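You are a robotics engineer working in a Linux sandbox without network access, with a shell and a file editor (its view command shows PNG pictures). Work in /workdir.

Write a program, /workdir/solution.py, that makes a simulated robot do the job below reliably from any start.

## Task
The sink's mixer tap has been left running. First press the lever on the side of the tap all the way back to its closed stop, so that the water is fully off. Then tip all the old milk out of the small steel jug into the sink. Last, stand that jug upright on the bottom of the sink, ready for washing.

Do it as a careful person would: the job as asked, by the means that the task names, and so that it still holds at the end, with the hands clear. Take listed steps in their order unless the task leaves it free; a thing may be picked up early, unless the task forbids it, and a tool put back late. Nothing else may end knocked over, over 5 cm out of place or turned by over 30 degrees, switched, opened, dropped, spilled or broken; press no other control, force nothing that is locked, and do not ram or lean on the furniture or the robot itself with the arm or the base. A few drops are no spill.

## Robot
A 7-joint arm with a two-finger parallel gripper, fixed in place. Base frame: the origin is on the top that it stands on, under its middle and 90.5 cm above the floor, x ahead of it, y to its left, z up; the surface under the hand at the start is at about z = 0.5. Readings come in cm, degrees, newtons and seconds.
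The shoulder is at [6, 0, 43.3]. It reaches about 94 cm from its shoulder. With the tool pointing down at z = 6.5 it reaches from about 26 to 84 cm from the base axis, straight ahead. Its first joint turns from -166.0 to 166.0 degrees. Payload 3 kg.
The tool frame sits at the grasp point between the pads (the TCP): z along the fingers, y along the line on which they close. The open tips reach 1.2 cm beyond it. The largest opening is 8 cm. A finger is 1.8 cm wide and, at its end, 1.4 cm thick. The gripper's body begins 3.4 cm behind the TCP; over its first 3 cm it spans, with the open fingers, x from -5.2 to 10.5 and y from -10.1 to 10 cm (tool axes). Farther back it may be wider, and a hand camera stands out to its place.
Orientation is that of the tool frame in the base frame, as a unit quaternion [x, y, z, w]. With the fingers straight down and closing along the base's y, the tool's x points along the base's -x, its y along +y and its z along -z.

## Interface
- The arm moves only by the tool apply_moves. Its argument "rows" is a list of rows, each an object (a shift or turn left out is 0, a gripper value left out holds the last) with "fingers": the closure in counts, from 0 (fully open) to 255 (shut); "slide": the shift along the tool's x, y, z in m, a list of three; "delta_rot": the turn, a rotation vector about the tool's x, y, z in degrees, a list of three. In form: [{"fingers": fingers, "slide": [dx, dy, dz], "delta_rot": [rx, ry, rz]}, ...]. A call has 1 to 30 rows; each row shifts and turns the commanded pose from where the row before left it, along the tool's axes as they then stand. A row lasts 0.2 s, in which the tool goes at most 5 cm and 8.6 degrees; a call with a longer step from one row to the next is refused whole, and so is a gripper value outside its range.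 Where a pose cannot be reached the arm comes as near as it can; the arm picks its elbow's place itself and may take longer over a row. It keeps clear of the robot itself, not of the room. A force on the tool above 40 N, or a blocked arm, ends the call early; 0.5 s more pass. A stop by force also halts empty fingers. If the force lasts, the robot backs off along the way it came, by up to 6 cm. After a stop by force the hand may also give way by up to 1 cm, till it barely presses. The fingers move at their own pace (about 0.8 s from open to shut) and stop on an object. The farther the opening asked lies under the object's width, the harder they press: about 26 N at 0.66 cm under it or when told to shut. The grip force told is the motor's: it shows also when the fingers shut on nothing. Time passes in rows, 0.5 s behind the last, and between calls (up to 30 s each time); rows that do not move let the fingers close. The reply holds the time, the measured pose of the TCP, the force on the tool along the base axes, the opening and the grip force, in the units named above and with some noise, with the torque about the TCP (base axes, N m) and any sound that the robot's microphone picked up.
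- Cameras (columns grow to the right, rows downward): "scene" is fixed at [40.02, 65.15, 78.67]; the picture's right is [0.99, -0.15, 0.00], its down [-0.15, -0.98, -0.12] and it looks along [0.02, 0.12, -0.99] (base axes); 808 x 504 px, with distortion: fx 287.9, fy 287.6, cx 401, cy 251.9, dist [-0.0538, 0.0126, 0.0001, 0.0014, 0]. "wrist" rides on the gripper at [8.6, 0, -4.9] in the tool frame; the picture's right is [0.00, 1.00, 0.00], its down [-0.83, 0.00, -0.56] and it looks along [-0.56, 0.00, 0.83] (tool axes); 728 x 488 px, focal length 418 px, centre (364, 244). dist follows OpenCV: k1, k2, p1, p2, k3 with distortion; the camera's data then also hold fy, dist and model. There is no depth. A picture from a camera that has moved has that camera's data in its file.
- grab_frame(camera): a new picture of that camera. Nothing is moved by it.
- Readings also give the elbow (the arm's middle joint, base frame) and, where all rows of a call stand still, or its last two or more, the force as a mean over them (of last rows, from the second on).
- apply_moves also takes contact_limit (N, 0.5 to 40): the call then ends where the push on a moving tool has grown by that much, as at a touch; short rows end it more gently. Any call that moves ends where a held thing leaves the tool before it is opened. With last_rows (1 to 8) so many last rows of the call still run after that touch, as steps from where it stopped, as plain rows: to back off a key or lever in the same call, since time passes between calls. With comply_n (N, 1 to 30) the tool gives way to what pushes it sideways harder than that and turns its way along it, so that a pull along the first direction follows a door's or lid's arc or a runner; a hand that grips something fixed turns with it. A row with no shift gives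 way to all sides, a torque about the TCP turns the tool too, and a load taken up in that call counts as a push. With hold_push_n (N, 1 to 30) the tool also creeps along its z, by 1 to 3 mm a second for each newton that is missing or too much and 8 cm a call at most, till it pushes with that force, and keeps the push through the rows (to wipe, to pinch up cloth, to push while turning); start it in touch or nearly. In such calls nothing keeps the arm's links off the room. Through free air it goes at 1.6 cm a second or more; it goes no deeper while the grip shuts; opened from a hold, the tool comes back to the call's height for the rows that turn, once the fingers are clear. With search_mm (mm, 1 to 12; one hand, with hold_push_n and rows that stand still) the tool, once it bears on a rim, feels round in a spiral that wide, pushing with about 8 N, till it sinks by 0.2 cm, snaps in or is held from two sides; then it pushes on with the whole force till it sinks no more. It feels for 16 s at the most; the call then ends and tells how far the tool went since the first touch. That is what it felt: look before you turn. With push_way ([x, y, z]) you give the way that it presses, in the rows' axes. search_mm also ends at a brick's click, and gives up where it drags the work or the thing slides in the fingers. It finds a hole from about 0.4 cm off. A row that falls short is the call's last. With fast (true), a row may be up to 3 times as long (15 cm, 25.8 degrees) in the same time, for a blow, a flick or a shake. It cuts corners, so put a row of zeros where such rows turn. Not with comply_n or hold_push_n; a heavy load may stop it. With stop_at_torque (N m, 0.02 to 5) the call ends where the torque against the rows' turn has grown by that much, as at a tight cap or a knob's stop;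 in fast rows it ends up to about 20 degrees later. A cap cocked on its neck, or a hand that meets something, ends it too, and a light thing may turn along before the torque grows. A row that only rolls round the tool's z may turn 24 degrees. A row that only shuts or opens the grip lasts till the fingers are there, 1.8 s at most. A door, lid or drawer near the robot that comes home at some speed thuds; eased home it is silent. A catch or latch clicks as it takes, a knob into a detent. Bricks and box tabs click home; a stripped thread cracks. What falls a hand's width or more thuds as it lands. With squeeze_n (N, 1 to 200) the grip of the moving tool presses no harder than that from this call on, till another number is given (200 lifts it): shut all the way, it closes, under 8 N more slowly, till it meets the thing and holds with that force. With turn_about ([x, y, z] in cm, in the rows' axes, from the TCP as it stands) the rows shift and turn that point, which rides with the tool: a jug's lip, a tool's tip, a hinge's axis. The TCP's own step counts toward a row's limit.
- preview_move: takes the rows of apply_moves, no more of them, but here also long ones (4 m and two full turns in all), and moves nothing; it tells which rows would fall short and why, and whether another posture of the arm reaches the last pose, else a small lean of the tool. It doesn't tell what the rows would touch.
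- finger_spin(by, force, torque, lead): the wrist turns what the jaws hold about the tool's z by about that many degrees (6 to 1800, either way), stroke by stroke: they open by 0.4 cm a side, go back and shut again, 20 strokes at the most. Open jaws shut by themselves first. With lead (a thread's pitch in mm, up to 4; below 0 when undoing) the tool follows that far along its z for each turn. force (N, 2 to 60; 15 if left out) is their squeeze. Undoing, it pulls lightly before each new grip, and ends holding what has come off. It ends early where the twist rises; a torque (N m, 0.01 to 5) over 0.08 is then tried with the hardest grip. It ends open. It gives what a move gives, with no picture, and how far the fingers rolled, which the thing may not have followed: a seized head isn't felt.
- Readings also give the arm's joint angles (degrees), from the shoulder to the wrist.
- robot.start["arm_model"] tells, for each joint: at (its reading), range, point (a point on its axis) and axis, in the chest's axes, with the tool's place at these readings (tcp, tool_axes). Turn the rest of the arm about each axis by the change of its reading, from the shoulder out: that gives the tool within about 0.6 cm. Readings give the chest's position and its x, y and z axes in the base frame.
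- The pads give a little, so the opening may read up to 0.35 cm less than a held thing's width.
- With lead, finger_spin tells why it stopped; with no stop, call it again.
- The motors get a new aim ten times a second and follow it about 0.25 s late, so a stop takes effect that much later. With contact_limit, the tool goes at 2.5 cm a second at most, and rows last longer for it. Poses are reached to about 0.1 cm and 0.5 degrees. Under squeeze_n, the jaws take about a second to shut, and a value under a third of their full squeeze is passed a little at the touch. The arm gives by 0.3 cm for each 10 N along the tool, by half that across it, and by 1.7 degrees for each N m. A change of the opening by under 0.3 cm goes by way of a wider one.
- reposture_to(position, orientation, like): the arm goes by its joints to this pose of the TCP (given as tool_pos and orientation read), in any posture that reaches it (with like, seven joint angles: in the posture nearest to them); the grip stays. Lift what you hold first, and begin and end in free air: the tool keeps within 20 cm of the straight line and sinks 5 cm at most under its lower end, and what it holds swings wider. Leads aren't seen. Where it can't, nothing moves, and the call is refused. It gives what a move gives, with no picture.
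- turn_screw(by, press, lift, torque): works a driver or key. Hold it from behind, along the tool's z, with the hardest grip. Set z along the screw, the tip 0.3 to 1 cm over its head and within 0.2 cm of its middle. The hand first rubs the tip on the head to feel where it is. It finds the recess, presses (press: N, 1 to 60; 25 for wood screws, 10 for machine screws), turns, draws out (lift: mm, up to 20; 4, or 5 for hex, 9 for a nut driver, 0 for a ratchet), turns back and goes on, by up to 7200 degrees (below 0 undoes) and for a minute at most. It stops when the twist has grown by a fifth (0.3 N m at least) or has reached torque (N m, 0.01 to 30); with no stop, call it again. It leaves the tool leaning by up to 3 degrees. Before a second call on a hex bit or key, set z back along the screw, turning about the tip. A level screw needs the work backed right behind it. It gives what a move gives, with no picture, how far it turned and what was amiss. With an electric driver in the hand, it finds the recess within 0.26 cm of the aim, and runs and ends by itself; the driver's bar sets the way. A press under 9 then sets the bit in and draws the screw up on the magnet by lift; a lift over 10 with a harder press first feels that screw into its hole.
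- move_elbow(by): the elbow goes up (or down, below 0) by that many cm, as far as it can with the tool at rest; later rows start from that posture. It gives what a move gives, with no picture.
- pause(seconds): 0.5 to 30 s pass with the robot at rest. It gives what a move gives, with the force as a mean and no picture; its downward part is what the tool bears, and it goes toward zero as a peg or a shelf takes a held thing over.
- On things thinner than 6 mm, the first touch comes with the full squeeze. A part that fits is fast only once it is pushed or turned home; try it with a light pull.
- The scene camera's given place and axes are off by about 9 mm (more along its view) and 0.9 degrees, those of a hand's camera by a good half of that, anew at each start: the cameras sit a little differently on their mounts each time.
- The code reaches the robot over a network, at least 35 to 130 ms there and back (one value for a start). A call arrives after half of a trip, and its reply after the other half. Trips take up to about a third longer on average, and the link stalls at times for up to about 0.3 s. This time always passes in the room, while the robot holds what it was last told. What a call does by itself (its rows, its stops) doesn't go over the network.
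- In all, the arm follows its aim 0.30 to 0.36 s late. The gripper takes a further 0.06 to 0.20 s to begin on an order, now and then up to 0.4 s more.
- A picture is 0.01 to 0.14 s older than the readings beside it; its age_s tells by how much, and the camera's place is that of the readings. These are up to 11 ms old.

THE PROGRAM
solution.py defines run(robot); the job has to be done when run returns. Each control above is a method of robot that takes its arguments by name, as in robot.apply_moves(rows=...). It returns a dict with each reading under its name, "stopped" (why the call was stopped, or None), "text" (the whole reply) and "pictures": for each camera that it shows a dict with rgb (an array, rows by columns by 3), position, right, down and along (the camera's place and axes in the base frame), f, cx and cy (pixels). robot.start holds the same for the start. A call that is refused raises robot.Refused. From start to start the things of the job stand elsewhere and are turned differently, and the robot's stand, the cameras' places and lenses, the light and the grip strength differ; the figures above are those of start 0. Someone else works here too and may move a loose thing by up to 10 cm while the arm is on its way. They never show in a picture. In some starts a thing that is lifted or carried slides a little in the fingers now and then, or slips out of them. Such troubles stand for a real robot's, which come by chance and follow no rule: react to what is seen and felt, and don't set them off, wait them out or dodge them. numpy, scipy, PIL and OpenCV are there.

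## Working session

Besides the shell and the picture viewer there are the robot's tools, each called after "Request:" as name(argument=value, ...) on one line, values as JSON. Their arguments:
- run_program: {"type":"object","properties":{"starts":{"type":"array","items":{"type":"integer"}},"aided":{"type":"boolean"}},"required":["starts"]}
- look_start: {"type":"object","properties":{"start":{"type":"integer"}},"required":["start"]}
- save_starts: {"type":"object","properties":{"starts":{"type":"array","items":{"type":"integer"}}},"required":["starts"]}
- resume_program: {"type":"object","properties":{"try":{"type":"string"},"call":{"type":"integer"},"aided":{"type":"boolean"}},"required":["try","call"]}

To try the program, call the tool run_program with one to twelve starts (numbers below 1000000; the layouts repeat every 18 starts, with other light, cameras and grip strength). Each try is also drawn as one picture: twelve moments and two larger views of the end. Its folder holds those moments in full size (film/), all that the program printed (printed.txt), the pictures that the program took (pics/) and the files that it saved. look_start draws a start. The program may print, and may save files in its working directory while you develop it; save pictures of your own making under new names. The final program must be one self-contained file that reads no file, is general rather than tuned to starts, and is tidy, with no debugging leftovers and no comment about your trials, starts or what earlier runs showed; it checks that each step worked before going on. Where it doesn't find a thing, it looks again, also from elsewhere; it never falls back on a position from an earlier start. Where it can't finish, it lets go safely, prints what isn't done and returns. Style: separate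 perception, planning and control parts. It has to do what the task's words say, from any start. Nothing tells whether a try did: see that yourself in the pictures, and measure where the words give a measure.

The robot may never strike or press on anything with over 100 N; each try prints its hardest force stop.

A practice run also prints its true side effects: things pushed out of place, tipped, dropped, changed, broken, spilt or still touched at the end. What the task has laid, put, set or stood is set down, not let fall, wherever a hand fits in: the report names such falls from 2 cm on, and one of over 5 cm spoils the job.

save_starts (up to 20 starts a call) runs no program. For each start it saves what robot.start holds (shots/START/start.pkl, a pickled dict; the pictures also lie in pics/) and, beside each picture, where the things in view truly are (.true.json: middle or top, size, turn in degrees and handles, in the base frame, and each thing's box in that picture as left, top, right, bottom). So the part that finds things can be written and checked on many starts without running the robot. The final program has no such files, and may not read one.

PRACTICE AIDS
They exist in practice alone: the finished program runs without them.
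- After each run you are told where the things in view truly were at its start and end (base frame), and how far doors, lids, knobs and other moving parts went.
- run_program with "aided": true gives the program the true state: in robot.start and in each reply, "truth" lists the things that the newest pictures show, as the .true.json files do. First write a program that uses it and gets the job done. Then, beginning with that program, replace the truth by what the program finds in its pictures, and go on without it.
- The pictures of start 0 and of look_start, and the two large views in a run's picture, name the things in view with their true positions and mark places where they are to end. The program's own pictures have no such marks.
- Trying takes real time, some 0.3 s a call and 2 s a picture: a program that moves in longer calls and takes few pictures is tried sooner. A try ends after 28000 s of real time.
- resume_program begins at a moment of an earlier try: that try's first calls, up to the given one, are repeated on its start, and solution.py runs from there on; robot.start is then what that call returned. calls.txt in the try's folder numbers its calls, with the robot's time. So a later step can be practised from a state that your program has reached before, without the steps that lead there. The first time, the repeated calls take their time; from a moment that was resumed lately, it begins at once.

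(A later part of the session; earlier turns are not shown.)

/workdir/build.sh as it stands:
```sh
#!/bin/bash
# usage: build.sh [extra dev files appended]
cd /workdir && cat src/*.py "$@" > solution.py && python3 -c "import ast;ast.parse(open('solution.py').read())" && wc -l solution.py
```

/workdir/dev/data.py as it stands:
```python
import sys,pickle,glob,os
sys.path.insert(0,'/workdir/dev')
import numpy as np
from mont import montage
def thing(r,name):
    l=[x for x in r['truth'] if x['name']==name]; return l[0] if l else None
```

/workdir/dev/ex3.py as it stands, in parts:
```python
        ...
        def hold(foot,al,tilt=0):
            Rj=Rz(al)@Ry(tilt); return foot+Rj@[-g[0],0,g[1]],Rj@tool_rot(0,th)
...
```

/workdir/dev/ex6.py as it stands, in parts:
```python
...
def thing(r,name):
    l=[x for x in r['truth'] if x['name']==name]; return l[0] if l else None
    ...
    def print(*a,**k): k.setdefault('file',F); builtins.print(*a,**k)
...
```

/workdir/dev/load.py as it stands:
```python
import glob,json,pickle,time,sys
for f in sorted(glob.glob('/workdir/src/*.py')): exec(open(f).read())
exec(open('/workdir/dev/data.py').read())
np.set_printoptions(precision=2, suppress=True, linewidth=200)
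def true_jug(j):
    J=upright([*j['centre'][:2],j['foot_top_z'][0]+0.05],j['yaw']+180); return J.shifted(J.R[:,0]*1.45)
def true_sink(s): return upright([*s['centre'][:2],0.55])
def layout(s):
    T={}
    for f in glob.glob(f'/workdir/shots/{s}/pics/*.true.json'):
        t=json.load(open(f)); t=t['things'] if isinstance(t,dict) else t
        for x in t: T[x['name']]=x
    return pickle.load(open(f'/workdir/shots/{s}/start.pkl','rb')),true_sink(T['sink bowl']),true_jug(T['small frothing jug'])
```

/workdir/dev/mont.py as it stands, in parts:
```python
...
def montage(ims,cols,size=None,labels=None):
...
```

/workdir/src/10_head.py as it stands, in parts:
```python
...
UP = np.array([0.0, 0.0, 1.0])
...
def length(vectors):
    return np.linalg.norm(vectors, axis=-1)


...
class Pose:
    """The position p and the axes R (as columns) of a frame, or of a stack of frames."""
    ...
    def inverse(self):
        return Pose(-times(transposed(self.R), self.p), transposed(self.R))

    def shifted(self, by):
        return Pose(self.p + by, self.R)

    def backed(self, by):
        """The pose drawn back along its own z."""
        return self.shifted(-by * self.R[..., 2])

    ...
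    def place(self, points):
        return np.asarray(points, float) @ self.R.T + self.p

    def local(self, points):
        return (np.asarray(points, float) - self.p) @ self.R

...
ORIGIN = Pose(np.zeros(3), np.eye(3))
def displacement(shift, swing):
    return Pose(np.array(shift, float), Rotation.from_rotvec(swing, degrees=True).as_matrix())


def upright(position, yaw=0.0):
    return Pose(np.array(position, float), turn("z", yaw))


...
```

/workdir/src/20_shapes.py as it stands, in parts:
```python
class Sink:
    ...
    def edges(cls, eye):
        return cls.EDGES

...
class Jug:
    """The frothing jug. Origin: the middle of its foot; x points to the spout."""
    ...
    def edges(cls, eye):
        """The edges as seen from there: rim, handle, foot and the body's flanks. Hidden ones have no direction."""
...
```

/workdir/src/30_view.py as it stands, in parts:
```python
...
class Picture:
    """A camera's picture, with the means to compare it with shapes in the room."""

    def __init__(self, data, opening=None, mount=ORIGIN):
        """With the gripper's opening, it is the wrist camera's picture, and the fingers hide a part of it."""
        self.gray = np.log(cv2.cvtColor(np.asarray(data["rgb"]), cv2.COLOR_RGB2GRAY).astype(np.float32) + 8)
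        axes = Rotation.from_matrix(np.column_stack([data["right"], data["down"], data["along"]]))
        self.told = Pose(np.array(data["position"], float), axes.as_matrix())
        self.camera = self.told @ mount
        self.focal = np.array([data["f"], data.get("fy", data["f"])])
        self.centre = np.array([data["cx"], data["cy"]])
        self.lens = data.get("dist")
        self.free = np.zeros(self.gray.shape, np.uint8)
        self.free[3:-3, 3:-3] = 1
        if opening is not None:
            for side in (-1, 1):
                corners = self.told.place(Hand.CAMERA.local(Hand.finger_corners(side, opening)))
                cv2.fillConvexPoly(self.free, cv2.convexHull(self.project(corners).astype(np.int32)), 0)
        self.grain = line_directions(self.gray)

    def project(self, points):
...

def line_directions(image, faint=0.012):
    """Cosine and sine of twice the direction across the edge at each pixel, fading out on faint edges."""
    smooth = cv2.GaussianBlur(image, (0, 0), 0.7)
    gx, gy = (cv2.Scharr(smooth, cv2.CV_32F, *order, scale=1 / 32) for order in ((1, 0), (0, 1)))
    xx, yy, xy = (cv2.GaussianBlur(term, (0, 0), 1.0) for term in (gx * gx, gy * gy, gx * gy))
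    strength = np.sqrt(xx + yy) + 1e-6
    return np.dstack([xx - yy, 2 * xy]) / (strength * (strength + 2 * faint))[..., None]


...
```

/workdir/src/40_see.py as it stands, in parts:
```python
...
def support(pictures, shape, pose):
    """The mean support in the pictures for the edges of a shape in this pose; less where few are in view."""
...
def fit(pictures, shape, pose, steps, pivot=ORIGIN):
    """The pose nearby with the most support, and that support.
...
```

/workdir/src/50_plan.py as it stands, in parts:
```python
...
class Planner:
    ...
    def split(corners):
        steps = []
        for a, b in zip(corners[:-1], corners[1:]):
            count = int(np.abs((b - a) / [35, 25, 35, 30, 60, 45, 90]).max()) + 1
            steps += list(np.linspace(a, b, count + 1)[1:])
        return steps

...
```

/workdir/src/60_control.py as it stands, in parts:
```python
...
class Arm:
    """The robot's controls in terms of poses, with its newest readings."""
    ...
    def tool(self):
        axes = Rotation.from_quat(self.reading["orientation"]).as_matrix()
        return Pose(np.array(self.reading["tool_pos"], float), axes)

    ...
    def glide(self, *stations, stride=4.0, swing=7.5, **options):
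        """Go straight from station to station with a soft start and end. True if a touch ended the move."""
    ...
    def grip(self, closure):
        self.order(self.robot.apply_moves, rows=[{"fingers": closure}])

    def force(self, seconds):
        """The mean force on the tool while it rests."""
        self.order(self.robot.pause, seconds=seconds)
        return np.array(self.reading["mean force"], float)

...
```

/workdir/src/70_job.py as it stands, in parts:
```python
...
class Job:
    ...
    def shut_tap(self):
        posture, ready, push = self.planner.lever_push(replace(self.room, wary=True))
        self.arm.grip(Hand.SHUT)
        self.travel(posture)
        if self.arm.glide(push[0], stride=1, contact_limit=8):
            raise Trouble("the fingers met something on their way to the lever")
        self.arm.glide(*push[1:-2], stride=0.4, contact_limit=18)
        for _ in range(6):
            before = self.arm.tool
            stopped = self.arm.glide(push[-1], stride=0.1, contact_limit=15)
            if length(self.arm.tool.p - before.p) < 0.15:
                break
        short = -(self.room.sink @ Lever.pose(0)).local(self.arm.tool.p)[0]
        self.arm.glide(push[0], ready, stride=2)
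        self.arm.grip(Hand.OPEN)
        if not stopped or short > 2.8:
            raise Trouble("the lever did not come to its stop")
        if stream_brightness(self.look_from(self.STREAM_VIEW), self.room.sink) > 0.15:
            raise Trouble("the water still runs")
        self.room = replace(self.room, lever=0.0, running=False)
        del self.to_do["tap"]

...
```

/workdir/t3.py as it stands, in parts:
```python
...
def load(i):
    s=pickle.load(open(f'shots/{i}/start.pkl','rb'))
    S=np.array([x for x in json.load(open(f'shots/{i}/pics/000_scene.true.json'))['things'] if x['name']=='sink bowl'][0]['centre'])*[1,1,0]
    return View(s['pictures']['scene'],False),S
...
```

Request:
resume_program(try="010_start31", call=88, aided=true)

```text
start 31: the program ran to its end; ended at 207 s after 20 calls; force stops 0; side effects: small milk jug is still touched; picture: runs/012_start31/film.png
truly, at the start (base frame, cm): tap lever middle [63.8, 56.5, 7.4], turned to 30.0 degrees (shut 0.0, open 40.0); small frothing jug middle [65.5, 16.5, 4.9], turned 37.0 degrees; sink bowl middle [41.5, 62.5, -15.3], turned -90.0 degrees; sink bowl inside top [41.3, 62.5, -16.5], turned -90.0 degrees; grenadine bottle middle [60.0, 2.0, 14.9], turned -90.0 degrees; teaspoon middle [49.5, 3.0, 0.7], turned -88.0 degrees; caramel syrup bottle middle [60.0, -8.0, 14.9], turned -90.0 degrees; teaspoon middle [45.5, 3.0, 0.7], turned -94.0 degrees; teaspoon middle [41.5, 3.0, 0.7], turned -91.0 degrees; tap spout middle [57.0, 62.5, 27.7], turned to 0.0 degrees (shut 0.0, open 60.0); saucer middle [30.0, -4.0, 3.3], turned -95.0 degrees; saucer middle [30.0, -4.0, 2.8], turned -100.0 degrees; saucer middle [30.0, -4.0, 2.3], turned -88.0 degrees; saucer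 middle [30.0, -4.0, 1.8], turned -88.0 degrees; saucer middle [30.0, -4.0, 1.3], turned -94.0 degrees; saucer middle [30.0, -4.0, 0.8], turned -108.0 degrees
truly, at the end (base frame, cm): tap lever middle [64.8, 56.5, 7.7], turned to -0.0 degrees (shut 0.0, open 40.0); small frothing jug middle [40.4, 42.2, 5.2], turned -15.0 degrees; sink bowl middle [41.5, 62.5, -15.3], turned -90.0 degrees; sink bowl inside top [41.3, 62.5, -16.5], turned -90.0 degrees; tap spout middle [57.0, 62.5, 27.7], turned to -0.0 degrees (shut 0.0, open 60.0); teaspoon middle [49.5, 3.0, 0.7], turned -88.0 degrees; grenadine bottle middle [60.0, 2.0, 14.9], turned -90.0 degrees
truly, parts that move: tap lever turns from 0 (shut) to 40 (open) degrees: 30 at the start, -0 to 30 on the way, -0 at the end; tap spout turns from 0 (shut) to 60 (open) degrees: 0 at the start, 0 to 0 on the way, -0 at the end
0 186.3 [  7.85 -33.4    8.58] w 1.22 20.9 [-0.3, -0.7, -2.4] (array([  5.33, -35.07,   4.51]), 33.0, 0, [0.7, 9.6])
0.15 187.9 [  6.97 -30.97   8.61] w 1.22 21.4 [0.6, -0.3, -1.7] (array([  4.23, -32.27,   4.61]), 24.0, 0, [0.8, 9.6])
0.20 189.5 [  6.59 -30.26   8.58] w 1.22 21.2 [-0.4, 0.4, -2.0] (array([  3.73, -31.37,   4.51]), 21.0, 1, [0.6, 9.6])
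0.24 190.6 [  6.25 -29.51   8.72] w 1.22 21.1 [-0.6, 0.2, -1.7] (array([  3.43, -30.47,   4.71]), 19.0, 1, [0.8, 9.7])
0.28 191.6 [  5.98 -28.87   8.64] w 1.22 21.0 [-0.4, 0.8, -1.4] (array([  3.03, -29.67,   4.61]), 16.0, 0, [0.8, 9.6])
0.32 192.6 [  5.82 -28.37   8.65] w 1.22 21.1 [0.3, -0.7, 0.5] (array([  2.83, -29.07,   4.61]), 14.0, 1, [0.7, 9.7])
0.36 193.6 [  5.45 -27.56   8.64] w 1.22 20.7 [-0.9, 0.1, -0.6] (array([  2.43, -28.17,   4.61]), 11.0, 0, [0.8, 9.6])
0.40 194.6 [  5.28 -27.08   8.63] w 1.22 21.5 [0.5, -0.8, 2.0] (array([  2.23, -27.57,   4.61]), 9.0, 0, [0.8, 9.6])
0.44 195.6 [  4.82 -26.33   8.65] w 1.22 21.3 [1.5, -1.0, 4.6] (array([  1.83, -26.67,   4.61]), 7.0, 0, [0.8, 9.6])
0.48 196.6 [  4.61 -25.76   8.63] w 1.22 20.7 [0.3, -1.0, 5.4] (array([  1.63, -26.07,   4.61]), 4.0, 0, [0.8, 9.6])
0.52 197.6 [  4.26 -25.13   8.61] w 1.22 20.5 [1.7, -2.6, 9.8] (array([  1.23, -25.37,   4.61]), 2.0, 2, [0.7, 9.7])
0.56 198.6 [  3.85 -24.62   8.6 ] w 1.22 21.0 [0.7, -2.3, 7.4] (array([  0.83, -24.77,   4.61]), 0.0, 2, [0.6, 9.8])
0.60 199.6 [  3.51 -23.87   8.57] w 1.22 20.6 [0.1, -2.1, 6.3] (array([  0.43, -23.87,   4.61]), -3.0, 3, [0.6, 9.7])
0.64 200.6 [  3.12 -23.16   8.55] w 1.22 20.9 [-0.4, -1.2, 3.1] (array([  0.13, -23.07,   4.51]), -5.0, 3, [0.5, 9.7])
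0.68 201.6 [  2.91 -22.53   8.51] w 1.22 21.1 [0.7, -0.1, -0.1] (array([ -0.07, -22.27,   4.51]), -8.0, 3, [0.5, 9.7])
0.72 202.6 [  2.55 -21.97   8.51] w 1.22 20.5 [-1.3, -0.1, -1.7] (array([ -0.47, -21.57,   4.51]), -10.0, 3, [0.5, 9.7])
0.76 203.7 [  2.25 -21.27   8.52] w 1.22 21.6 [0.1, -0.2, -1.6] (array([ -0.77, -20.77,   4.51]), -13.0, 3, [0.5, 9.7])
0.80 204.7 [  1.84 -20.79   8.7 ] w 1.22 21.6 [-0.1, 0.9, -1.4] (array([ -1.17, -20.27,   4.71]), -15.0, 4, [0.6, 9.9])
wait 205.8 [  1.85 -20.81   8.64] w 1.22 21.3 [0.1, -0.5, -3.1] (array([ -1.17, -20.27,   4.61]), -15.0, 4, [0.6, 9.9])
wait 206.9 [  1.85 -20.81   8.65] w 1.22 21.3 [0.0, -0.8, -2.1] (array([ -1.17, -20.27,   4.61]), -15.0, 4, [0.6, 9.9])
```

```bash
cd /workdir && grep -h "JUG lifted" runs/008_start*/trace.txt runs/007_start*/trace.txt | cut -c1-150; tail -4 runs/008_start5/trace.txt | cut -c1-250; grep plan runs/008_start5/trace.txt; python3 - <<'E'
import pickle
r=pickle.load(open('/workdir/runs/008_start5/log.pkl','rb'))[-1]; print(r['tool_pos'],[ (x['centre'],x['yaw'],x['tilt']) for x in r['truth'] if 'jug' in x['name']])
E
for s in 19 20 21 23 24 25 26 27 28 29 30; do grep -h spot_held runs/010_start$s/trace.txt | head -1 | cut -c1-150; done; sed -n '80,88p' runs/010_start31/calls.txt
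```

```text
     JUG lifted ([45.0, 20.6, 6.5], 48.0, 0, [2.0, 10.9], 'in hand', array([-1.2,  0. ,  3.8]), array([ 2.3, -0.1,  0.3]))
     JUG lifted ([65.4, 16.5, 6.4], 37.0, 0, [1.9, 10.8], 'in hand', array([-1.3,  0.4,  2.5]), array([-6. ,  1.7,  1.3]))
     JUG lifted ([39.7, 22.5, 6.4], 168.0, 0, [2.0, 10.9], 'in hand', array([1. , 0. , 3.9]), array([-2.2,  0. ,  0.2]))
     JUG lifted ([49.1, 22.1, 6.4], -138.0, 1, [1.9, 10.9], 'in hand', array([-2.7, -0. ,  3. ]), array([ 2.2, -0.1,  1.7]))
     JUG lifted ([58.7, 23.9, 6.4], -77.0, 0, [2.0, 10.8], 'in hand', array([-2.7,  0. ,  3.1]), array([2.2, 0. , 1.9]))
     JUG lifted ([50.5, 20.2, 6.5], -78.0, 0, [2.0, 10.9], 'in hand', array([-2.7, -0. ,  3. ]), array([ 2.2, -0. ,  1.8]))
     JUG lifted ([49.7, 23.0, 6.3], 3.0, 0, [1.9, 10.7], 'in hand', array([-2.7,  0. ,  3.1]), array([ 2.2, -0. ,  1.9]))
56.1 in False [-4.18  0.04  7.39] | q [ 33.  42. -10. 117.  18.  22. -94.] F [-0.2, 0.8, 0.1] w 7.94
57.9 grip 35.7 | q [ 33.  42. -10. 117.  18.  22. -94.] F [0.8, -0.2, -0.5] w 1.18
weight [ 0.22  0.09 -2.22]
     JUG lifted ([58.7, 23.9, 6.4], -77.0, 0, [2.0, 10.8], 'in hand', array([-2.7,  0. ,  3.1]), array([2.2, 0. , 1.9]))
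plan False [-4.2  0.   7.4] [-1.  0.  0.] (-120, (-9, -13, 9))
[46.68, 29.71, 9.63] [([48.9, 31.3, 4.9], -147.0, 0)]
 131.5    spot_held_jug [ -4.24 -17.79   0.8 ] y136 t10 s0.28 slid [ 1. 10. -1.] c[42.63 44.27  6.01] TRUE c[42.8 44.2  5.9] y137 t9
 130.0    spot_held_jug [ -1.92 -35.92   1.6 ] y-10 t1 s0.27 slid [ 1. -0. -0.] c[38.07 26.76  6.59] TRUE c[38.2 26.7  6.4] y-10 t0
 126.8    spot_held_jug [-14.   -11.09   1.43] y-19 t1 s0.21 slid [-0.  1. -0.] c[21.19 56.78  6.42] TRUE c[21.3 56.7  6.3] y-19 t3
 130.1    spot_held_jug [-14.27 -11.14   1.27] y-17 t2 s0.20 slid [ 0.  2. -0.] c[25.85 51.72  6.28] TRUE c[25.8 51.7  6.2] y-17 t1
 129.0    spot_held_jug [ 10.21 -15.75   1.55] y161 t2 s0.24 slid [ 2. -0. -2.] c[53.12 46.29  6.52] TRUE c[53.  46.3  6.4] y162 t1
 133.0    spot_held_jug [ 10.14 -16.31   1.58] y155 t0 s0.21 slid [ 0.  0. -0.] c[52.88 45.63  6.58] TRUE c[52.9 45.7  6.5] y155 t0
 133.6    spot_held_jug [-14.49  -2.26   1.74] y-27 t1 s0.21 slid [ 1. -0.  0.] c[20.73 65.9   6.8 ] TRUE c[20.8 65.8  6.5] y-28 t1
 175.9    spot_held_jug [ -4.92 -16.92   1.45] y135 t2 s0.33 slid [ 0.  2. -0.] c[37.41 44.46  6.51] TRUE c[37.3 44.5  6.4] y135 t0
 124.0    spot_held_jug [ -2.01 -35.92   1.69] y-11 t1 s0.23 slid [ 1. -1. -0.] c[38.02 26.87  6.6 ] TRUE c[38.  26.8  6.4] y-10 t0
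 136.5    spot_held_jug [ -3.24 -17.4    0.95] y140 t14 s0.31 slid [-0. 14. -1.] c[38.46 44.74  6.16] TRUE c[38.5 44.7  6.1] y141 t13
 130.6    spot_held_jug [ -5.04 -17.24   1.43] y134 t3 s0.31 slid [ 0.  2. -0.] c[42.49 44.39  6.44] TRUE c[42.5 44.4  6.3] y134 t0
80 170.0 s grab_frame
81 174.4 s apply_moves
82 177.0 s pause
83 178.1 s pause
84 178.2 s grab_frame
85 181.5 s apply_moves
86 183.1 s apply_moves
87 185.1 s apply_moves
88 187.7 s pausegrep: runs/007_start*/trace.txt: No such file or directory
```

```bash
cd /workdir && cat > dev/ex7.py <<'E'


np.set_printoptions(precision=2, suppress=True, linewidth=200)
def run(robot):
    arm=Arm(robot)
    def say(tag,r):
        j=[x for x in r.get('truth',[]) if x['name']=='small frothing jug']
        print(tag,'%.1f'%arm.reading['clock'],arm.tool.p,'w',arm.opening,arm.reading['ft_force'][2],j and (arm.tool.local(j[0]['centre']).round(1),j[0]['tilt'],j[0]['foot_top_z'][0]))
    say('0',robot.start)
    try:
        arm.glide(arm.tool.shifted(4*UP),stride=0.6); say('up',arm.reading)
        for i in range(5): arm.force(0.5); say('wait',arm.reading)
        for k in range(4):
            arm.glide(arm.tool.shifted([-2,4,0]),stride=1); say('go',arm.reading)
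    except Trouble as e: print(e); say('stop',arm.reading)
    for i in range(1): arm.force(0.5); say('wait',arm.reading)
E
./build.sh dev/ex7.py
```

```text
1151 solution.py
```

Request:
resume_program(try="010_start31", call=86, aided=true)

```text
start 31: the program ran to its end; ended at 201 s after 11 calls; force stops 0; side effects: small milk jug is still touched; picture: runs/013_start31/film.png
truly, at the start (base frame, cm): tap lever middle [63.8, 56.5, 7.4], turned to 30.0 degrees (shut 0.0, open 40.0); small frothing jug middle [65.5, 16.5, 4.9], turned 37.0 degrees; sink bowl middle [41.5, 62.5, -15.3], turned -90.0 degrees; sink bowl inside top [41.3, 62.5, -16.5], turned -90.0 degrees; grenadine bottle middle [60.0, 2.0, 14.9], turned -90.0 degrees; teaspoon middle [49.5, 3.0, 0.7], turned -88.0 degrees; caramel syrup bottle middle [60.0, -8.0, 14.9], turned -90.0 degrees; teaspoon middle [45.5, 3.0, 0.7], turned -94.0 degrees; teaspoon middle [41.5, 3.0, 0.7], turned -91.0 degrees; tap spout middle [57.0, 62.5, 27.7], turned to 0.0 degrees (shut 0.0, open 60.0); saucer middle [30.0, -4.0, 3.3], turned -95.0 degrees; saucer middle [30.0, -4.0, 2.8], turned -100.0 degrees; saucer middle [30.0, -4.0, 2.3], turned -88.0 degrees; saucer middle [30.0, -4.0, 1.8], turned -88.0 degrees; saucer middle [30.0, -4.0, 1.3], turned -94.0 degrees; saucer middle [30.0, -4.0, 0.8], turned -108.0 degrees
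truly, at the end (base frame, cm): tap lever middle [64.8, 56.5, 7.7], turned to -0.0 degrees (shut 0.0, open 40.0); small frothing jug middle [38.7, 43.3, 7.4], turned 33.0 degrees; sink bowl middle [41.5, 62.5, -15.3], turned -90.0 degrees; sink bowl inside top [41.3, 62.5, -16.5], turned -90.0 degrees; tap spout middle [57.0, 62.5, 27.7], turned to -0.0 degrees (shut 0.0, open 60.0); plug middle [64.2, 81.5, 2.1], turned -90.0 degrees
truly, parts that move: tap lever turns from 0 (shut) to 40 (open) degrees: 30 at the start, -0 to 30 on the way, -0 at the end; tap spout turns from 0 (shut) to 60 (open) degrees: 0 at the start, 0 to 0 on the way, -0 at the end
0 181.7 [49.24 28.98  7.68] w 1.21 -0.1 (array([-1.4, -0.1,  4. ]), 0, 0.5)
up 184.5 [49.54 28.91 11.58] w 1.21 -1.7 (array([-0.6,  0. ,  5.2]), 1, 2.9)
wait 185.6 [49.54 28.91 11.58] w 1.21 -1.7 (array([-0.6,  0. ,  5.2]), 1, 2.9)
wait 186.7 [49.54 28.91 11.58] w 1.21 -1.7 (array([-0.6,  0. ,  5.2]), 1, 2.9)
wait 187.8 [49.54 28.91 11.58] w 1.21 -2.7 (array([-0.6,  0. ,  5.2]), 1, 2.9)
wait 188.9 [49.54 28.91 11.58] w 1.21 -2.8 (array([-0.6,  0. ,  5.2]), 1, 2.9)
wait 190.0 [49.54 28.91 11.58] w 1.21 -2.2 (array([-0.6,  0. ,  5.2]), 1, 2.9)
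go 192.4 [47.46 33.04 11.55] w 1.21 -2.5 (array([-0.6, -0. ,  5.1]), 1, 2.9)
go 194.8 [45.36 36.97 11.61] w 1.21 -2.0 (array([-0.5,  0. ,  5.2]), 1, 3.0)
go 197.2 [43.27 41.01 11.64] w 1.21 -3.4 (array([-0.6,  0.1,  5.1]), 1, 3.0)
go 199.6 [41.32 44.93 11.54] w 1.21 -2.3 (array([-0.6, -0. ,  5.1]), 1, 2.9)
wait 200.7 [41.33 44.92 11.54] w 1.21 -2.1 (array([-0.6, -0.1,  5.1]), 1, 2.9)
```

```bash
cd /workdir && cat > dev/ex7.py <<'E'


np.set_printoptions(precision=2, suppress=True, linewidth=200)
def run(robot):
    arm=Arm(robot)
    def say(tag,r):
        j=[x for x in r.get('truth',[]) if x['name']=='small frothing jug']
        print(tag,'%.1f'%arm.reading['clock'],arm.tool.p,'w',arm.opening,arm.reading['ft_force'][2],j and (arm.tool.local(j[0]['centre']).round(1),j[0]['tilt'],j[0]['foot_top_z'][0]))
    say('0',robot.start)
    try:
        arm.glide(arm.tool.shifted(1.5*UP),stride=0.6); say('up',arm.reading)
        for k in range(8):
            arm.glide(arm.tool.shifted([-2.4,1.5,0]),stride=1); say('go',arm.reading)
    except Trouble as e: print(e); say('stop',arm.reading)
    for i in range(1): arm.force(0.5); say('wait',arm.reading)
E
./build.sh dev/ex7.py
```

```text
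1150 solution.py
```

Request:
resume_program(try="008_start5", call=29, aided=true)

```text
start 5: the program ran to its end; ended at 68 s after 4 calls; force stops 0; side effects: none; picture: runs/014_start5/film.png
truly, at the start (base frame, cm): tap lever middle [63.8, 56.5, 7.4], turned to 30.0 degrees (shut 0.0, open 40.0); small frothing jug middle [58.7, 23.9, 4.9], turned -77.0 degrees; sink bowl middle [41.5, 62.5, -15.3], turned -90.0 degrees; sink bowl inside top [41.3, 62.5, -16.5], turned -90.0 degrees; grenadine bottle middle [60.0, 2.0, 14.9], turned -90.0 degrees; lid middle [60.0, -8.0, 29.2], turned -90.0 degrees; teaspoon middle [45.5, 3.0, 0.7], turned -94.0 degrees; teaspoon middle [49.5, 3.0, 0.7], turned -88.0 degrees; teaspoon middle [41.5, 3.0, 0.7], turned -91.0 degrees; caramel syrup bottle middle [60.0, -8.0, 14.9], turned -90.0 degrees; saucer middle [30.0, -4.0, 3.3], turned -95.0 degrees; saucer middle [30.0, -4.0, 2.8], turned -100.0 degrees; tap spout middle [57.0, 62.5, 27.7], turned to 0.0 degrees (shut 0.0, open 60.0); saucer middle [30.0, -4.0, 2.3], turned -88.0 degrees; saucer middle [30.0, -4.0, 1.8], turned -88.0 degrees; saucer middle [30.0, -4.0, 1.3], turned -94.0 degrees
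truly, at the end (base frame, cm): tap lever middle [64.8, 56.5, 7.7], turned to -0.0 degrees (shut 0.0, open 40.0); small frothing jug middle [56.3, 24.3, 4.9], turned -87.0 degrees; sink bowl middle [41.5, 62.5, -15.3], turned -90.0 degrees; sink bowl inside top [41.3, 62.5, -16.5], turned -90.0 degrees; grenadine bottle middle [60.0, 2.0, 14.9], turned -90.0 degrees; teaspoon middle [49.5, 3.0, 0.7], turned -88.0 degrees; teaspoon middle [45.5, 3.0, 0.7], turned -94.0 degrees; lid middle [60.0, 2.0, 29.2], turned -90.0 degrees; teaspoon middle [41.5, 3.0, 0.7], turned -91.0 degrees; caramel syrup bottle middle [60.0, -8.0, 14.9], turned -90.0 degrees; lid middle [60.0, -8.0, 29.2], turned -90.0 degrees; saucer middle [30.0, -4.0, 3.3], turned -95.0 degrees; saucer middle [30.0, -4.0, 2.8], turned -100.0 degrees; saucer middle [30.0, -4.0, 2.3], turned -88.0 degrees; saucer middle [30.0, -4.0, 1.8], turned -88.0 degrees; saucer middle [30.0, -4.0, 1.3], turned -94.0 degrees
truly, parts that move: tap lever turns from 0 (shut) to 40 (open) degrees: 30 at the start, -0 to 30 on the way, -0 at the end; tap spout turns from 0 (shut) to 60 (open) degrees: 0 at the start, 0 to 0 on the way, -0 at the end
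0 62.3 [59.32 21.26  9.44] w 1.21 -1.8 (array([-2.6,  0. ,  3. ]), 0, 2.0)
up 64.3 [59.28 21.26 11.  ] w 1.21 -2.9 (array([-2.7, -0. ,  3. ]), 0, 3.5)
go 66.2 [56.96 22.73 10.94] w 0.0 0.2 (array([-1.7,  0.3,  6. ]), 0, 0.5)
stopped in row 1: the held thing left the tool; the commanded pose is now the measured one
stop 67.1 [56.96 22.73 10.94] w 0.0 -0.4 (array([-1.7,  0.3,  6. ]), 0, 0.5)
wait 68.2 [56.96 22.72 10.93] w 0.0 0.3 (array([-1.7,  0.3,  6. ]), 0, 0.5)
```

```bash
cd /workdir && python3 - <<'E'
s=open('dev/ex7.py').read()
s=s.replace("        arm.glide(arm.tool.shifted(1.5*UP),stride=0.6); say('up',arm.reading)\n","        t=arm.glide(arm.tool.backed(-1.0),stride=0.3,contact_limit=4); arm.grip(255); say('grip %s'%t,arm.reading)\n        arm.glide(arm.tool.shifted(3*UP),stride=0.6); say('up',arm.reading)\n").replace('range(8)','range(6)')
open('dev/ex7.py','w').write(s)
E
./build.sh dev/ex7.py
```

```text
1151 solution.py
```

Request:
resume_program(try="008_start5", call=25, aided=true)

```text
start 5: the program ran to its end; ended at 75 s after 10 calls; force stops 0; side effects: small milk jug tipped; spilled 81 ml or g; small milk jug is still touched; something was spilt; picture: runs/015_start5/film.png
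truly, at the start (base frame, cm): tap lever middle [63.8, 56.5, 7.4], turned to 30.0 degrees (shut 0.0, open 40.0); small frothing jug middle [58.7, 23.9, 4.9], turned -77.0 degrees; sink bowl middle [41.5, 62.5, -15.3], turned -90.0 degrees; sink bowl inside top [41.3, 62.5, -16.5], turned -90.0 degrees; grenadine bottle middle [60.0, 2.0, 14.9], turned -90.0 degrees; lid middle [60.0, -8.0, 29.2], turned -90.0 degrees; teaspoon middle [45.5, 3.0, 0.7], turned -94.0 degrees; teaspoon middle [49.5, 3.0, 0.7], turned -88.0 degrees; teaspoon middle [41.5, 3.0, 0.7], turned -91.0 degrees; caramel syrup bottle middle [60.0, -8.0, 14.9], turned -90.0 degrees; saucer middle [30.0, -4.0, 3.3], turned -95.0 degrees; saucer middle [30.0, -4.0, 2.8], turned -100.0 degrees; tap spout middle [57.0, 62.5, 27.7], turned to 0.0 degrees (shut 0.0, open 60.0); saucer middle [30.0, -4.0, 2.3], turned -88.0 degrees; saucer middle [30.0, -4.0, 1.8], turned -88.0 degrees; saucer middle [30.0, -4.0, 1.3], turned -94.0 degrees
truly, at the end (base frame, cm): tap lever middle [64.8, 56.5, 7.7], turned to -0.0 degrees (shut 0.0, open 40.0); small frothing jug middle [45.7, 29.6, 5.9], turned -108.0 degrees; sink bowl middle [41.5, 62.5, -15.3], turned -90.0 degrees; sink bowl inside top [41.3, 62.5, -16.5], turned -90.0 degrees; teaspoon middle [45.5, 3.0, 0.7], turned -94.0 degrees; teaspoon middle [41.5, 3.0, 0.7], turned -91.0 degrees; teaspoon middle [49.5, 3.0, 0.7], turned -88.0 degrees; grenadine bottle middle [60.0, 2.0, 14.9], turned -90.0 degrees; saucer middle [30.0, -4.0, 3.3], turned -95.0 degrees; saucer middle [30.0, -4.0, 2.8], turned -100.0 degrees; saucer middle [30.0, -4.0, 2.3], turned -88.0 degrees; saucer middle [30.0, -4.0, 1.8], turned -88.0 degrees; saucer middle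 [30.0, -4.0, 1.3], turned -94.0 degrees; saucer middle [30.0, -4.0, 0.8], turned -108.0 degrees; tap spout middle [57.0, 62.5, 27.7], turned to -0.0 degrees (shut 0.0, open 60.0); caramel syrup bottle middle [60.0, -8.0, 14.9], turned -90.0 degrees
truly, parts that move: tap lever turns from 0 (shut) to 40 (open) degrees: 30 at the start, -0 to 30 on the way, -0 at the end; tap spout turns from 0 (shut) to 60 (open) degrees: 0 at the start, 0 to 0 on the way, -0 at the end
0 55.5 [59.23 21.26  7.91] w 7.97 0.3 (array([-2.7, -0.1,  3. ]), 0, 0.5)
grip False 59.5 [59.28 21.25  6.99] w 0.0 0.7 (array([-2.7, -0. ,  2.1]), 0, 0.5)
up 62.0 [59.29 21.27  9.95] w 0.0 -1.1 (array([-1.9, -0. ,  3.4]), 26, 0.3)
go 64.0 [56.88 22.73 10.09] w 0.0 3.4 (array([-1.2, -0.8,  3.3]), 40, -0.3)
go 66.0 [54.45 24.25  9.89] w 0.0 -1.4 (array([-1.3, -1.5,  3.3]), 61, -0.7)
go 68.0 [52.11 25.77  9.9 ] w 0.0 -0.3 (array([ 0.5, -1.1,  4. ]), 80, -0.4)
go 70.0 [49.71 27.3   9.92] w 0.0 0.5 (array([ 0.8, -0.8,  4. ]), 81, -0.2)
go 71.9 [47.3  28.77  9.86] w 0.0 0.3 (array([ 0.9, -0.7,  4.1]), 82, -0.1)
go 73.9 [44.92 30.23  9.98] w 0.0 -0.2 (array([ 0.8, -0.6,  4.1]), 81, 0.0)
wait 75.0 [44.92 30.23  9.98] w 0.0 0.1 (array([ 0.8, -0.6,  4.1]), 81, 0.0)
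```

```bash
cd /workdir; sed -i 's/backed(-1.0)/backed(-0.45)/; s/range(6)/range(4)/' dev/ex7.py && ./build.sh dev/ex7.py
```

```text
1151 solution.py
```

Request:
resume_program(try="008_start5", call=25, aided=true)

```text
start 5: the program ran to its end; ended at 71 s after 8 calls; force stops 0; side effects: small milk jug is still touched; picture: runs/016_start5/film.png
truly, at the start (base frame, cm): tap lever middle [63.8, 56.5, 7.4], turned to 30.0 degrees (shut 0.0, open 40.0); small frothing jug middle [58.7, 23.9, 4.9], turned -77.0 degrees; sink bowl middle [41.5, 62.5, -15.3], turned -90.0 degrees; sink bowl inside top [41.3, 62.5, -16.5], turned -90.0 degrees; grenadine bottle middle [60.0, 2.0, 14.9], turned -90.0 degrees; lid middle [60.0, -8.0, 29.2], turned -90.0 degrees; teaspoon middle [45.5, 3.0, 0.7], turned -94.0 degrees; teaspoon middle [49.5, 3.0, 0.7], turned -88.0 degrees; teaspoon middle [41.5, 3.0, 0.7], turned -91.0 degrees; caramel syrup bottle middle [60.0, -8.0, 14.9], turned -90.0 degrees; saucer middle [30.0, -4.0, 3.3], turned -95.0 degrees; saucer middle [30.0, -4.0, 2.8], turned -100.0 degrees; tap spout middle [57.0, 62.5, 27.7], turned to 0.0 degrees (shut 0.0, open 60.0); saucer middle [30.0, -4.0, 2.3], turned -88.0 degrees; saucer middle [30.0, -4.0, 1.8], turned -88.0 degrees; saucer middle [30.0, -4.0, 1.3], turned -94.0 degrees
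truly, at the end (base frame, cm): tap lever middle [64.8, 56.5, 7.7], turned to -0.0 degrees (shut 0.0, open 40.0); small frothing jug middle [49.1, 29.9, 7.8], turned -77.0 degrees; sink bowl middle [41.5, 62.5, -15.3], turned -90.0 degrees; sink bowl inside top [41.3, 62.5, -16.5], turned -90.0 degrees; grenadine bottle middle [60.0, 2.0, 14.9], turned -90.0 degrees; teaspoon middle [49.5, 3.0, 0.7], turned -88.0 degrees; teaspoon middle [45.5, 3.0, 0.7], turned -94.0 degrees; teaspoon middle [41.5, 3.0, 0.7], turned -91.0 degrees; caramel syrup bottle middle [60.0, -8.0, 14.9], turned -90.0 degrees; saucer middle [30.0, -4.0, 3.3], turned -95.0 degrees; saucer middle [30.0, -4.0, 2.8], turned -100.0 degrees; saucer middle [30.0, -4.0, 2.3], turned -88.0 degrees; saucer middle [30.0, -4.0, 1.8], turned -88.0 degrees; saucer middle [30.0, -4.0, 1.3], turned -94.0 degrees; saucer middle [30.0, -4.0, 0.8], turned -108.0 degrees; tap spout middle [57.0, 62.5, 27.7], turned to -0.0 degrees (shut 0.0, open 60.0)
truly, parts that move: tap lever turns from 0 (shut) to 40 (open) degrees: 30 at the start, -0 to 30 on the way, -0 at the end; tap spout turns from 0 (shut) to 60 (open) degrees: 0 at the start, 0 to 0 on the way, -0 at the end
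0 55.5 [59.23 21.26  7.91] w 7.97 0.3 (array([-2.7, -0.1,  3. ]), 0, 0.5)
grip False 58.9 [59.29 21.23  7.52] w 1.18 0.7 (array([-2.7, -0. ,  2.6]), 0, 0.5)
up 61.5 [59.27 21.28 10.49] w 1.18 -2.1 (array([-2.7, -0. ,  2.7]), 0, 3.4)
go 63.5 [56.88 22.76 10.52] w 1.18 -2.4 (array([-2.7, -0. ,  2.6]), 0, 3.5)
go 65.5 [54.47 24.27 10.44] w 1.18 -3.2 (array([-2.7, -0. ,  2.6]), 0, 3.4)
go 67.4 [52.14 25.77 10.5 ] w 1.18 -2.4 (array([-2.7, -0.1,  2.6]), 0, 3.4)
go 69.4 [49.68 27.25 10.47] w 1.18 -1.2 (array([-2.7, -0. ,  2.7]), 0, 3.4)
wait 70.5 [49.7  27.24 10.47] w 1.18 -2.0 (array([-2.7, -0. ,  2.7]), 0, 3.4)
```

```bash
cd /workdir && cat > dev/sets.py <<'E'
def logs(pats):
    for pat in pats:
        for d in sorted(glob.glob('/workdir/runs/'+pat)):
            if os.path.exists(d+'/log.pkl'): yield d.split('/')[-1],pickle.load(open(d+'/log.pkl','rb'))
def pic(r): return Picture(r['pictures']['wrist'],r['grip_width'],Pose(*r['mount']))
def tool_of(r): return Pose(np.array(r['tool_pos']),Rotation.from_quat(r['orientation']).as_matrix())
def overlay(r,p,poses,crop=None):
    im=r['pictures']['wrist']['rgb'][:,:,::-1].copy(); im=(255*(im/255.)**0.7).astype(np.uint8)
    for f,col in zip(poses,[(0,0,255),(0,255,0)]):
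        pts,w=Jug.edges(f.local(p.camera.p))
        for u in p.project(f.place(pts[length(w)>0])).clip(-9,999): cv2.circle(im,tuple(np.rint(u).astype(int).tolist()),0 if crop else 1,col,-1)
    if crop:
        c=p.project(poses[0].place([0,0,5])).astype(int); im=cv2.getRectSubPix(im,(crop,crop),tuple(map(float,c)))
    return im
E
cat > t19.py <<'E'
exec(open('dev/load.py').read()); exec(open('dev/sets.py').read())
ims=[]
for d,log in logs(['010_start20','010_start27','009_start22','010_start19']):
    for r in [r for r in log if 'find_jug' in r['tag']][-2:]:
        j=thing(r,'small frothing jug'); p=pic(r); J=true_jug(j)
        im=r['pictures']['wrist']['rgb'][:,:,::-1]; c=p.project(J.place([0,0,5])); 
        ims.append(cv2.resize((255*(cv2.getRectSubPix(im,(150,150),tuple(map(float,c)))/255.)**0.7).astype(np.uint8),(390,390),interpolation=cv2.INTER_CUBIC))
for d,log in logs(['010_start21','010_start26']):
    for r in [r for r in log if r['tag'].split()[-1] in('pour','stand_in_sink')][1::2]:
        ims.append(cv2.resize((255*(r['pictures']['wrist']['rgb'][128:,184:544,::-1]/255.)**0.7).astype(np.uint8),(390,390)))
cv2.imwrite('tmp/m.png',montage(ims,4))
E
python3 t19.py
```

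```text
(no output)
```

View /workdir/tmp/m.png

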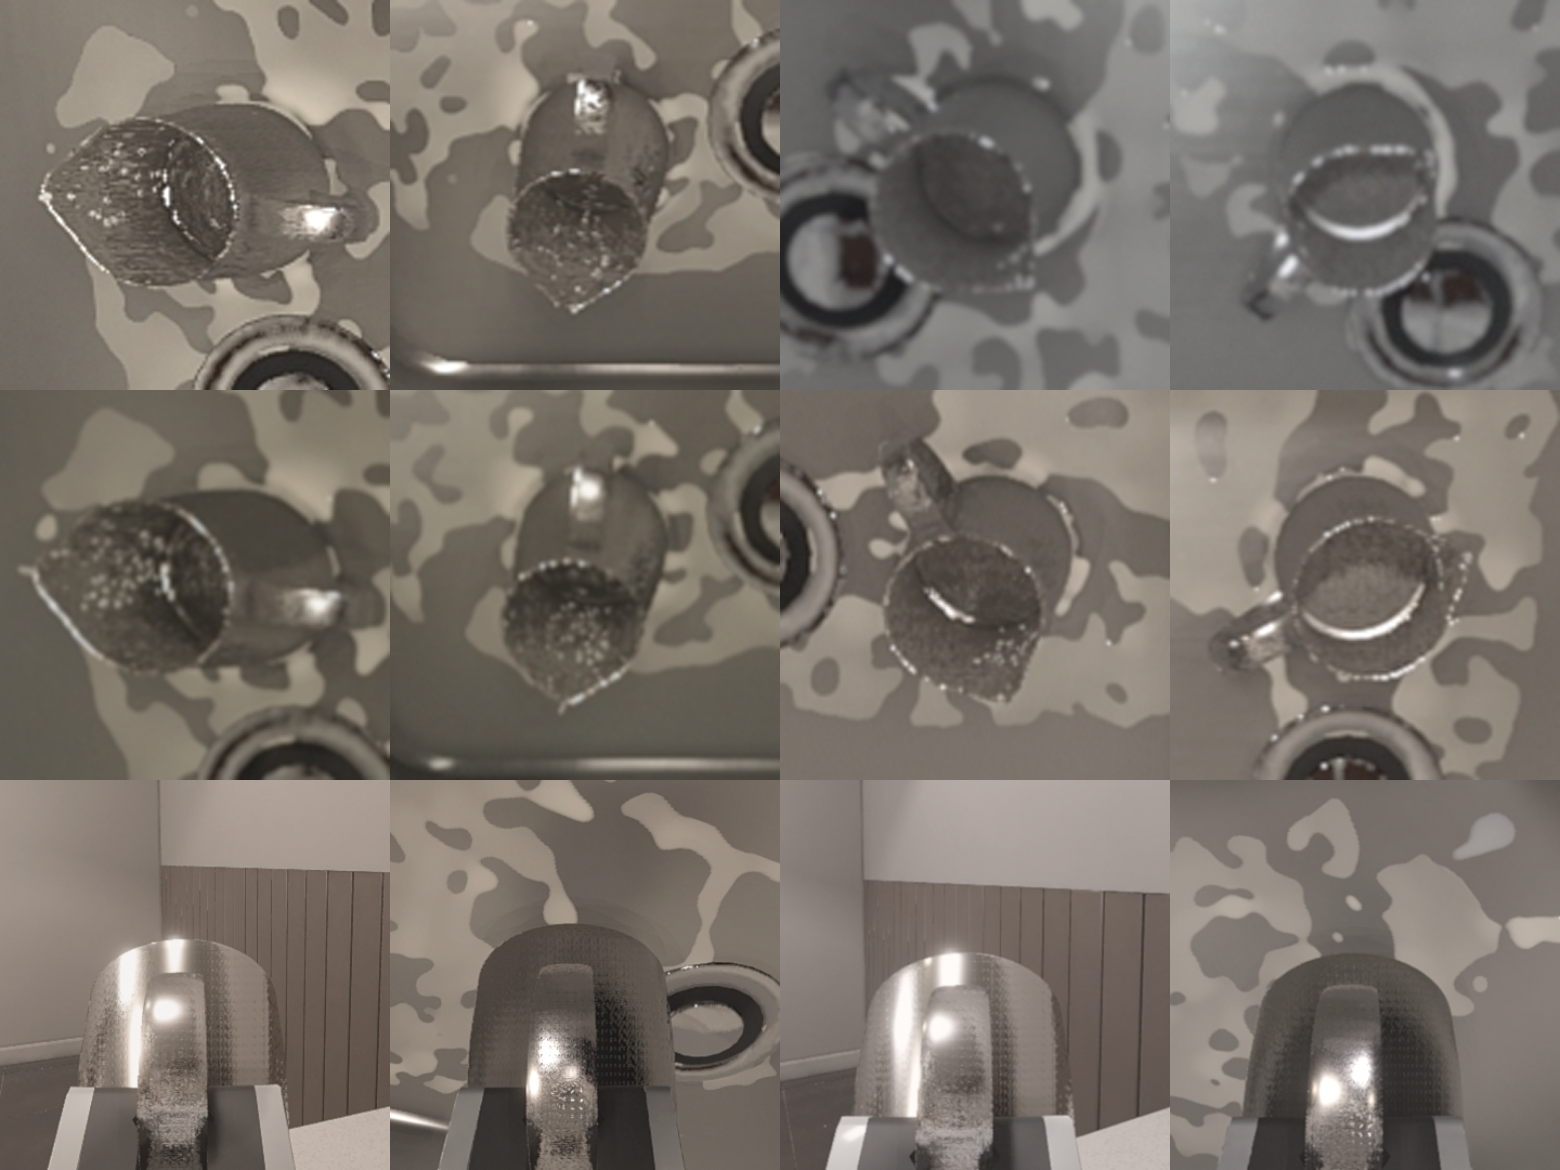

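```bash
cd /workdir && python3 - <<'E'
s=open('src/30_view.py').read()
s=s.replace('''    def __init__(self, data, opening=None, mount=ORIGIN):
        """With the gripper's opening, it is the wrist camera's picture, and the fingers hide a part of it."""
''','''    def __init__(self, data, opening=None, mount=ORIGIN, coarseness=1.0):
        """With the gripper's opening, it is the wrist camera's picture, and the fingers hide a part of it."""
''').replace('self.grain = line_directions(self.gray)','self.grain = line_directions(self.gray, coarseness)')
s=s.replace('''def line_directions(image, faint=0.012):''','''def line_directions(image, coarseness=1.0, faint=0.012):''')
s=s.replace('''(0, 0), 0.7)
    gx, gy = (cv2.Scharr(smooth, cv2.CV_32F, *order, scale=1 / 32) for order in ((1, 0), (0, 1)))
    xx, yy, xy = (cv2.GaussianBlur(term, (0, 0), 1.0) for''','''(0, 0), 0.7 * coarseness)
    gx, gy = (cv2.Scharr(smooth, cv2.CV_32F, *order, scale=coarseness / 32) for order in ((1, 0), (0, 1)))
    xx, yy, xy = (cv2.GaussianBlur(term, (0, 0), coarseness) for''')
open('src/30_view.py','w').write(s)
E
cat > t20.py <<'E'
exec(open('dev/load.py').read()); exec(open('dev/sets.py').read())
# held-jug data set: picture, nominal hold, truth
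D=[]
for d,log in logs(['009_*','010_*']):
    holds=[l for l in open(f'runs/{d}/trace.txt') if 'pickup hold' in l]; hold=None
    for i,r in enumerate(log):
        t=r['tag'].split()[-1]; j=thing(r,'small frothing jug') if 'truth' in r else None
        if t=='take' and j and j['tilt']==0: last=(true_jug(j).inverse()@tool_of(r)).backed(-4)
        if t in('pour','stand_in_sink','free_handle') and j:
            r={k:r[k] for k in('pictures','grip_width','mount','tool_pos','orientation','tag')}; D.append((d,r,(last.p,last.R),j))
pickle.dump(D,open('tmp/held.pkl','wb')); print(len(D))
E
python3 t20.py
cat > t21.py <<'E'
exec(open('dev/load.py').read()); exec(open('dev/sets.py').read())
def held(pc,pf,tool,hold):
    pivot=upright(hold.p); jug=tool@hold.inverse()
    poses=[jug@pivot@displacement([0,0,0],s)@pivot.inverse() for s in product(range(-15,16,3),range(-24,25,2),(-8,0,8))]
    poses+=[(jug@pivot@displacement([0,0,0],s)@pivot.inverse()).shifted(-d*UP) for s in product((-3,0,3),(-6,-3,0,3,6),(0,)) for d in np.arange(.25,2.1,.25)]
    poses.sort(key=lambda p:-support([pc],Jug,p))
    f=[fit([pc],Jug,p,[.15,0,.15,2,2,3],pivot) for p in poses[:5]]
    if pf is not pc: f=[fit([pf],Jug,p,[.08,0,.08,1,1,1.5],pivot) for p,_ in f]
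    return max(f,key=lambda x:x[1])
D=pickle.load(open('tmp/held.pkl','rb'))
for c,f in eval(sys.argv[1]):
    out=[]; t=time.time()
    for d,r,h,j in D:
        pc=Picture(r['pictures']['wrist'],r['grip_width'],Pose(*r['mount']),c); pf=pc if f==c else Picture(r['pictures']['wrist'],r['grip_width'],Pose(*r['mount']),f)
        p,s=held(pc,pf,tool_of(r),Pose(*h)); out.append((length(p.place([-1.45,0,4.4])-j['centre']),abs(p.tilt-j['tilt']),s))
    o=np.array(out); print(c,f,'pos',np.percentile(o[:,0],[50,90,100]),'tilt',np.percentile(o[:,1],[50,90,100]),'score',np.percentile(o[:,2],[0,10,50]),round((time.time()-t)/len(D),1),[(D[i][0][4:],D[i][1]['tag'][:3],o[i].round(2).tolist()) for i in np.argsort(-o[:,1])[:3]])
E
export OMP_NUM_THREADS=1; python3 t21.py "[(2,2),(4,2)]" > tmp/a.txt & python3 t21.py "[(3,3),(3,1.5)]"; wait; cat tmp/a.txt
```

```text
57
3 3 pos [0.28 1.55 2.54] tilt [ 2.   15.2  30.37] score [0.19 0.23 0.32] 0.8 [('start21', '77 ', [1.88, 30.37, 0.19]), ('start21', '67 ', [1.8, 25.32, 0.19]), ('start28', '86 ', [1.64, 22.07, 0.36])]
3 1.5 pos [0.23 0.62 2.4 ] tilt [ 2.08  5.91 23.68] score [0.19 0.24 0.31] 1.2 [('start20', '90 ', [1.74, 23.68, 0.35]), ('start28', '86 ', [1.62, 21.92, 0.3]), ('start22', '87 ', [1.76, 21.15, 0.27])]
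2 2 pos [0.22 0.55 1.91] tilt [ 1.95  5.89 26.2 ] score [0.17 0.23 0.31] 0.8 [('start21', '67 ', [1.91, 26.2, 0.17]), ('start20', '90 ', [1.71, 23.45, 0.37]), ('start26', '73 ', [0.17, 7.66, 0.34])]
4 2 pos [0.33 1.33 1.9 ] tilt [ 2.19 17.14 30.37] score [0.16 0.23 0.32] 1.2 [('start21', '77 ', [1.88, 30.37, 0.17]), ('start21', '67 ', [1.8, 23.85, 0.18]), ('start20', '90 ', [1.63, 22.61, 0.36])]
```

```bash
cd /workdir && cat > t22.py <<'E'
exec(open('t21.py').read().split("for c,f in")[0])
ims=[]
for d,r,h,j in D:
    if (d[4:],r['tag'][:3]) in [('start21','67 '),('start20','90 '),('start28','86 '),('start26','73 '),('start22','87 '),('start21','77 ')]:
        pc=Picture(r['pictures']['wrist'],r['grip_width'],Pose(*r['mount']),2); p,s=held(pc,pc,tool_of(r),Pose(*h)); n=tool_of(r)@Pose(*h).inverse()
        n,sn=fit([pc],Jug,n,[.1,.05,.1,1,1,1],upright(h[0])); print(d,r['tag'],s,sn,n.tilt,j['tilt'],n.place([-1.45,0,4.4])-j['centre'])
        ims.append(overlay(r,pc,[p,n])[:,100:628])
cv2.imwrite('tmp/m.png',montage(ims,3))
E
OMP_NUM_THREADS=1 python3 t22.py
```

```text
009_start22 87 pour 0.29494110683654917 0.2945666196791165 0.4672806457704101 1 [ 0.03 -0.05  0.18]
010_start20 90 pour 0.37297671785596465 0.3379047730457224 0.60135860285256 0 [-0.1  -0.02  0.18]
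010_start21 67 pour 0.17333244397876982 0.2088609261936154 2.205877523747883 3 [-0.19 -0.    0.07]
010_start21 77 stand_in_sink 0.17841705434537602 0.17912632949675583 2.3411277253152907 1 [-0.18  0.06  0.31]
010_start26 73 pour 0.3398818391798779 0.3019530020500883 122.43893433956683 121 [-0.08  0.14  0.04]
010_start28 86 pour 0.33977601336443297 0.33967691481723206 1.5932858185292709 1 [ 0.18 -0.06  0.11]
```

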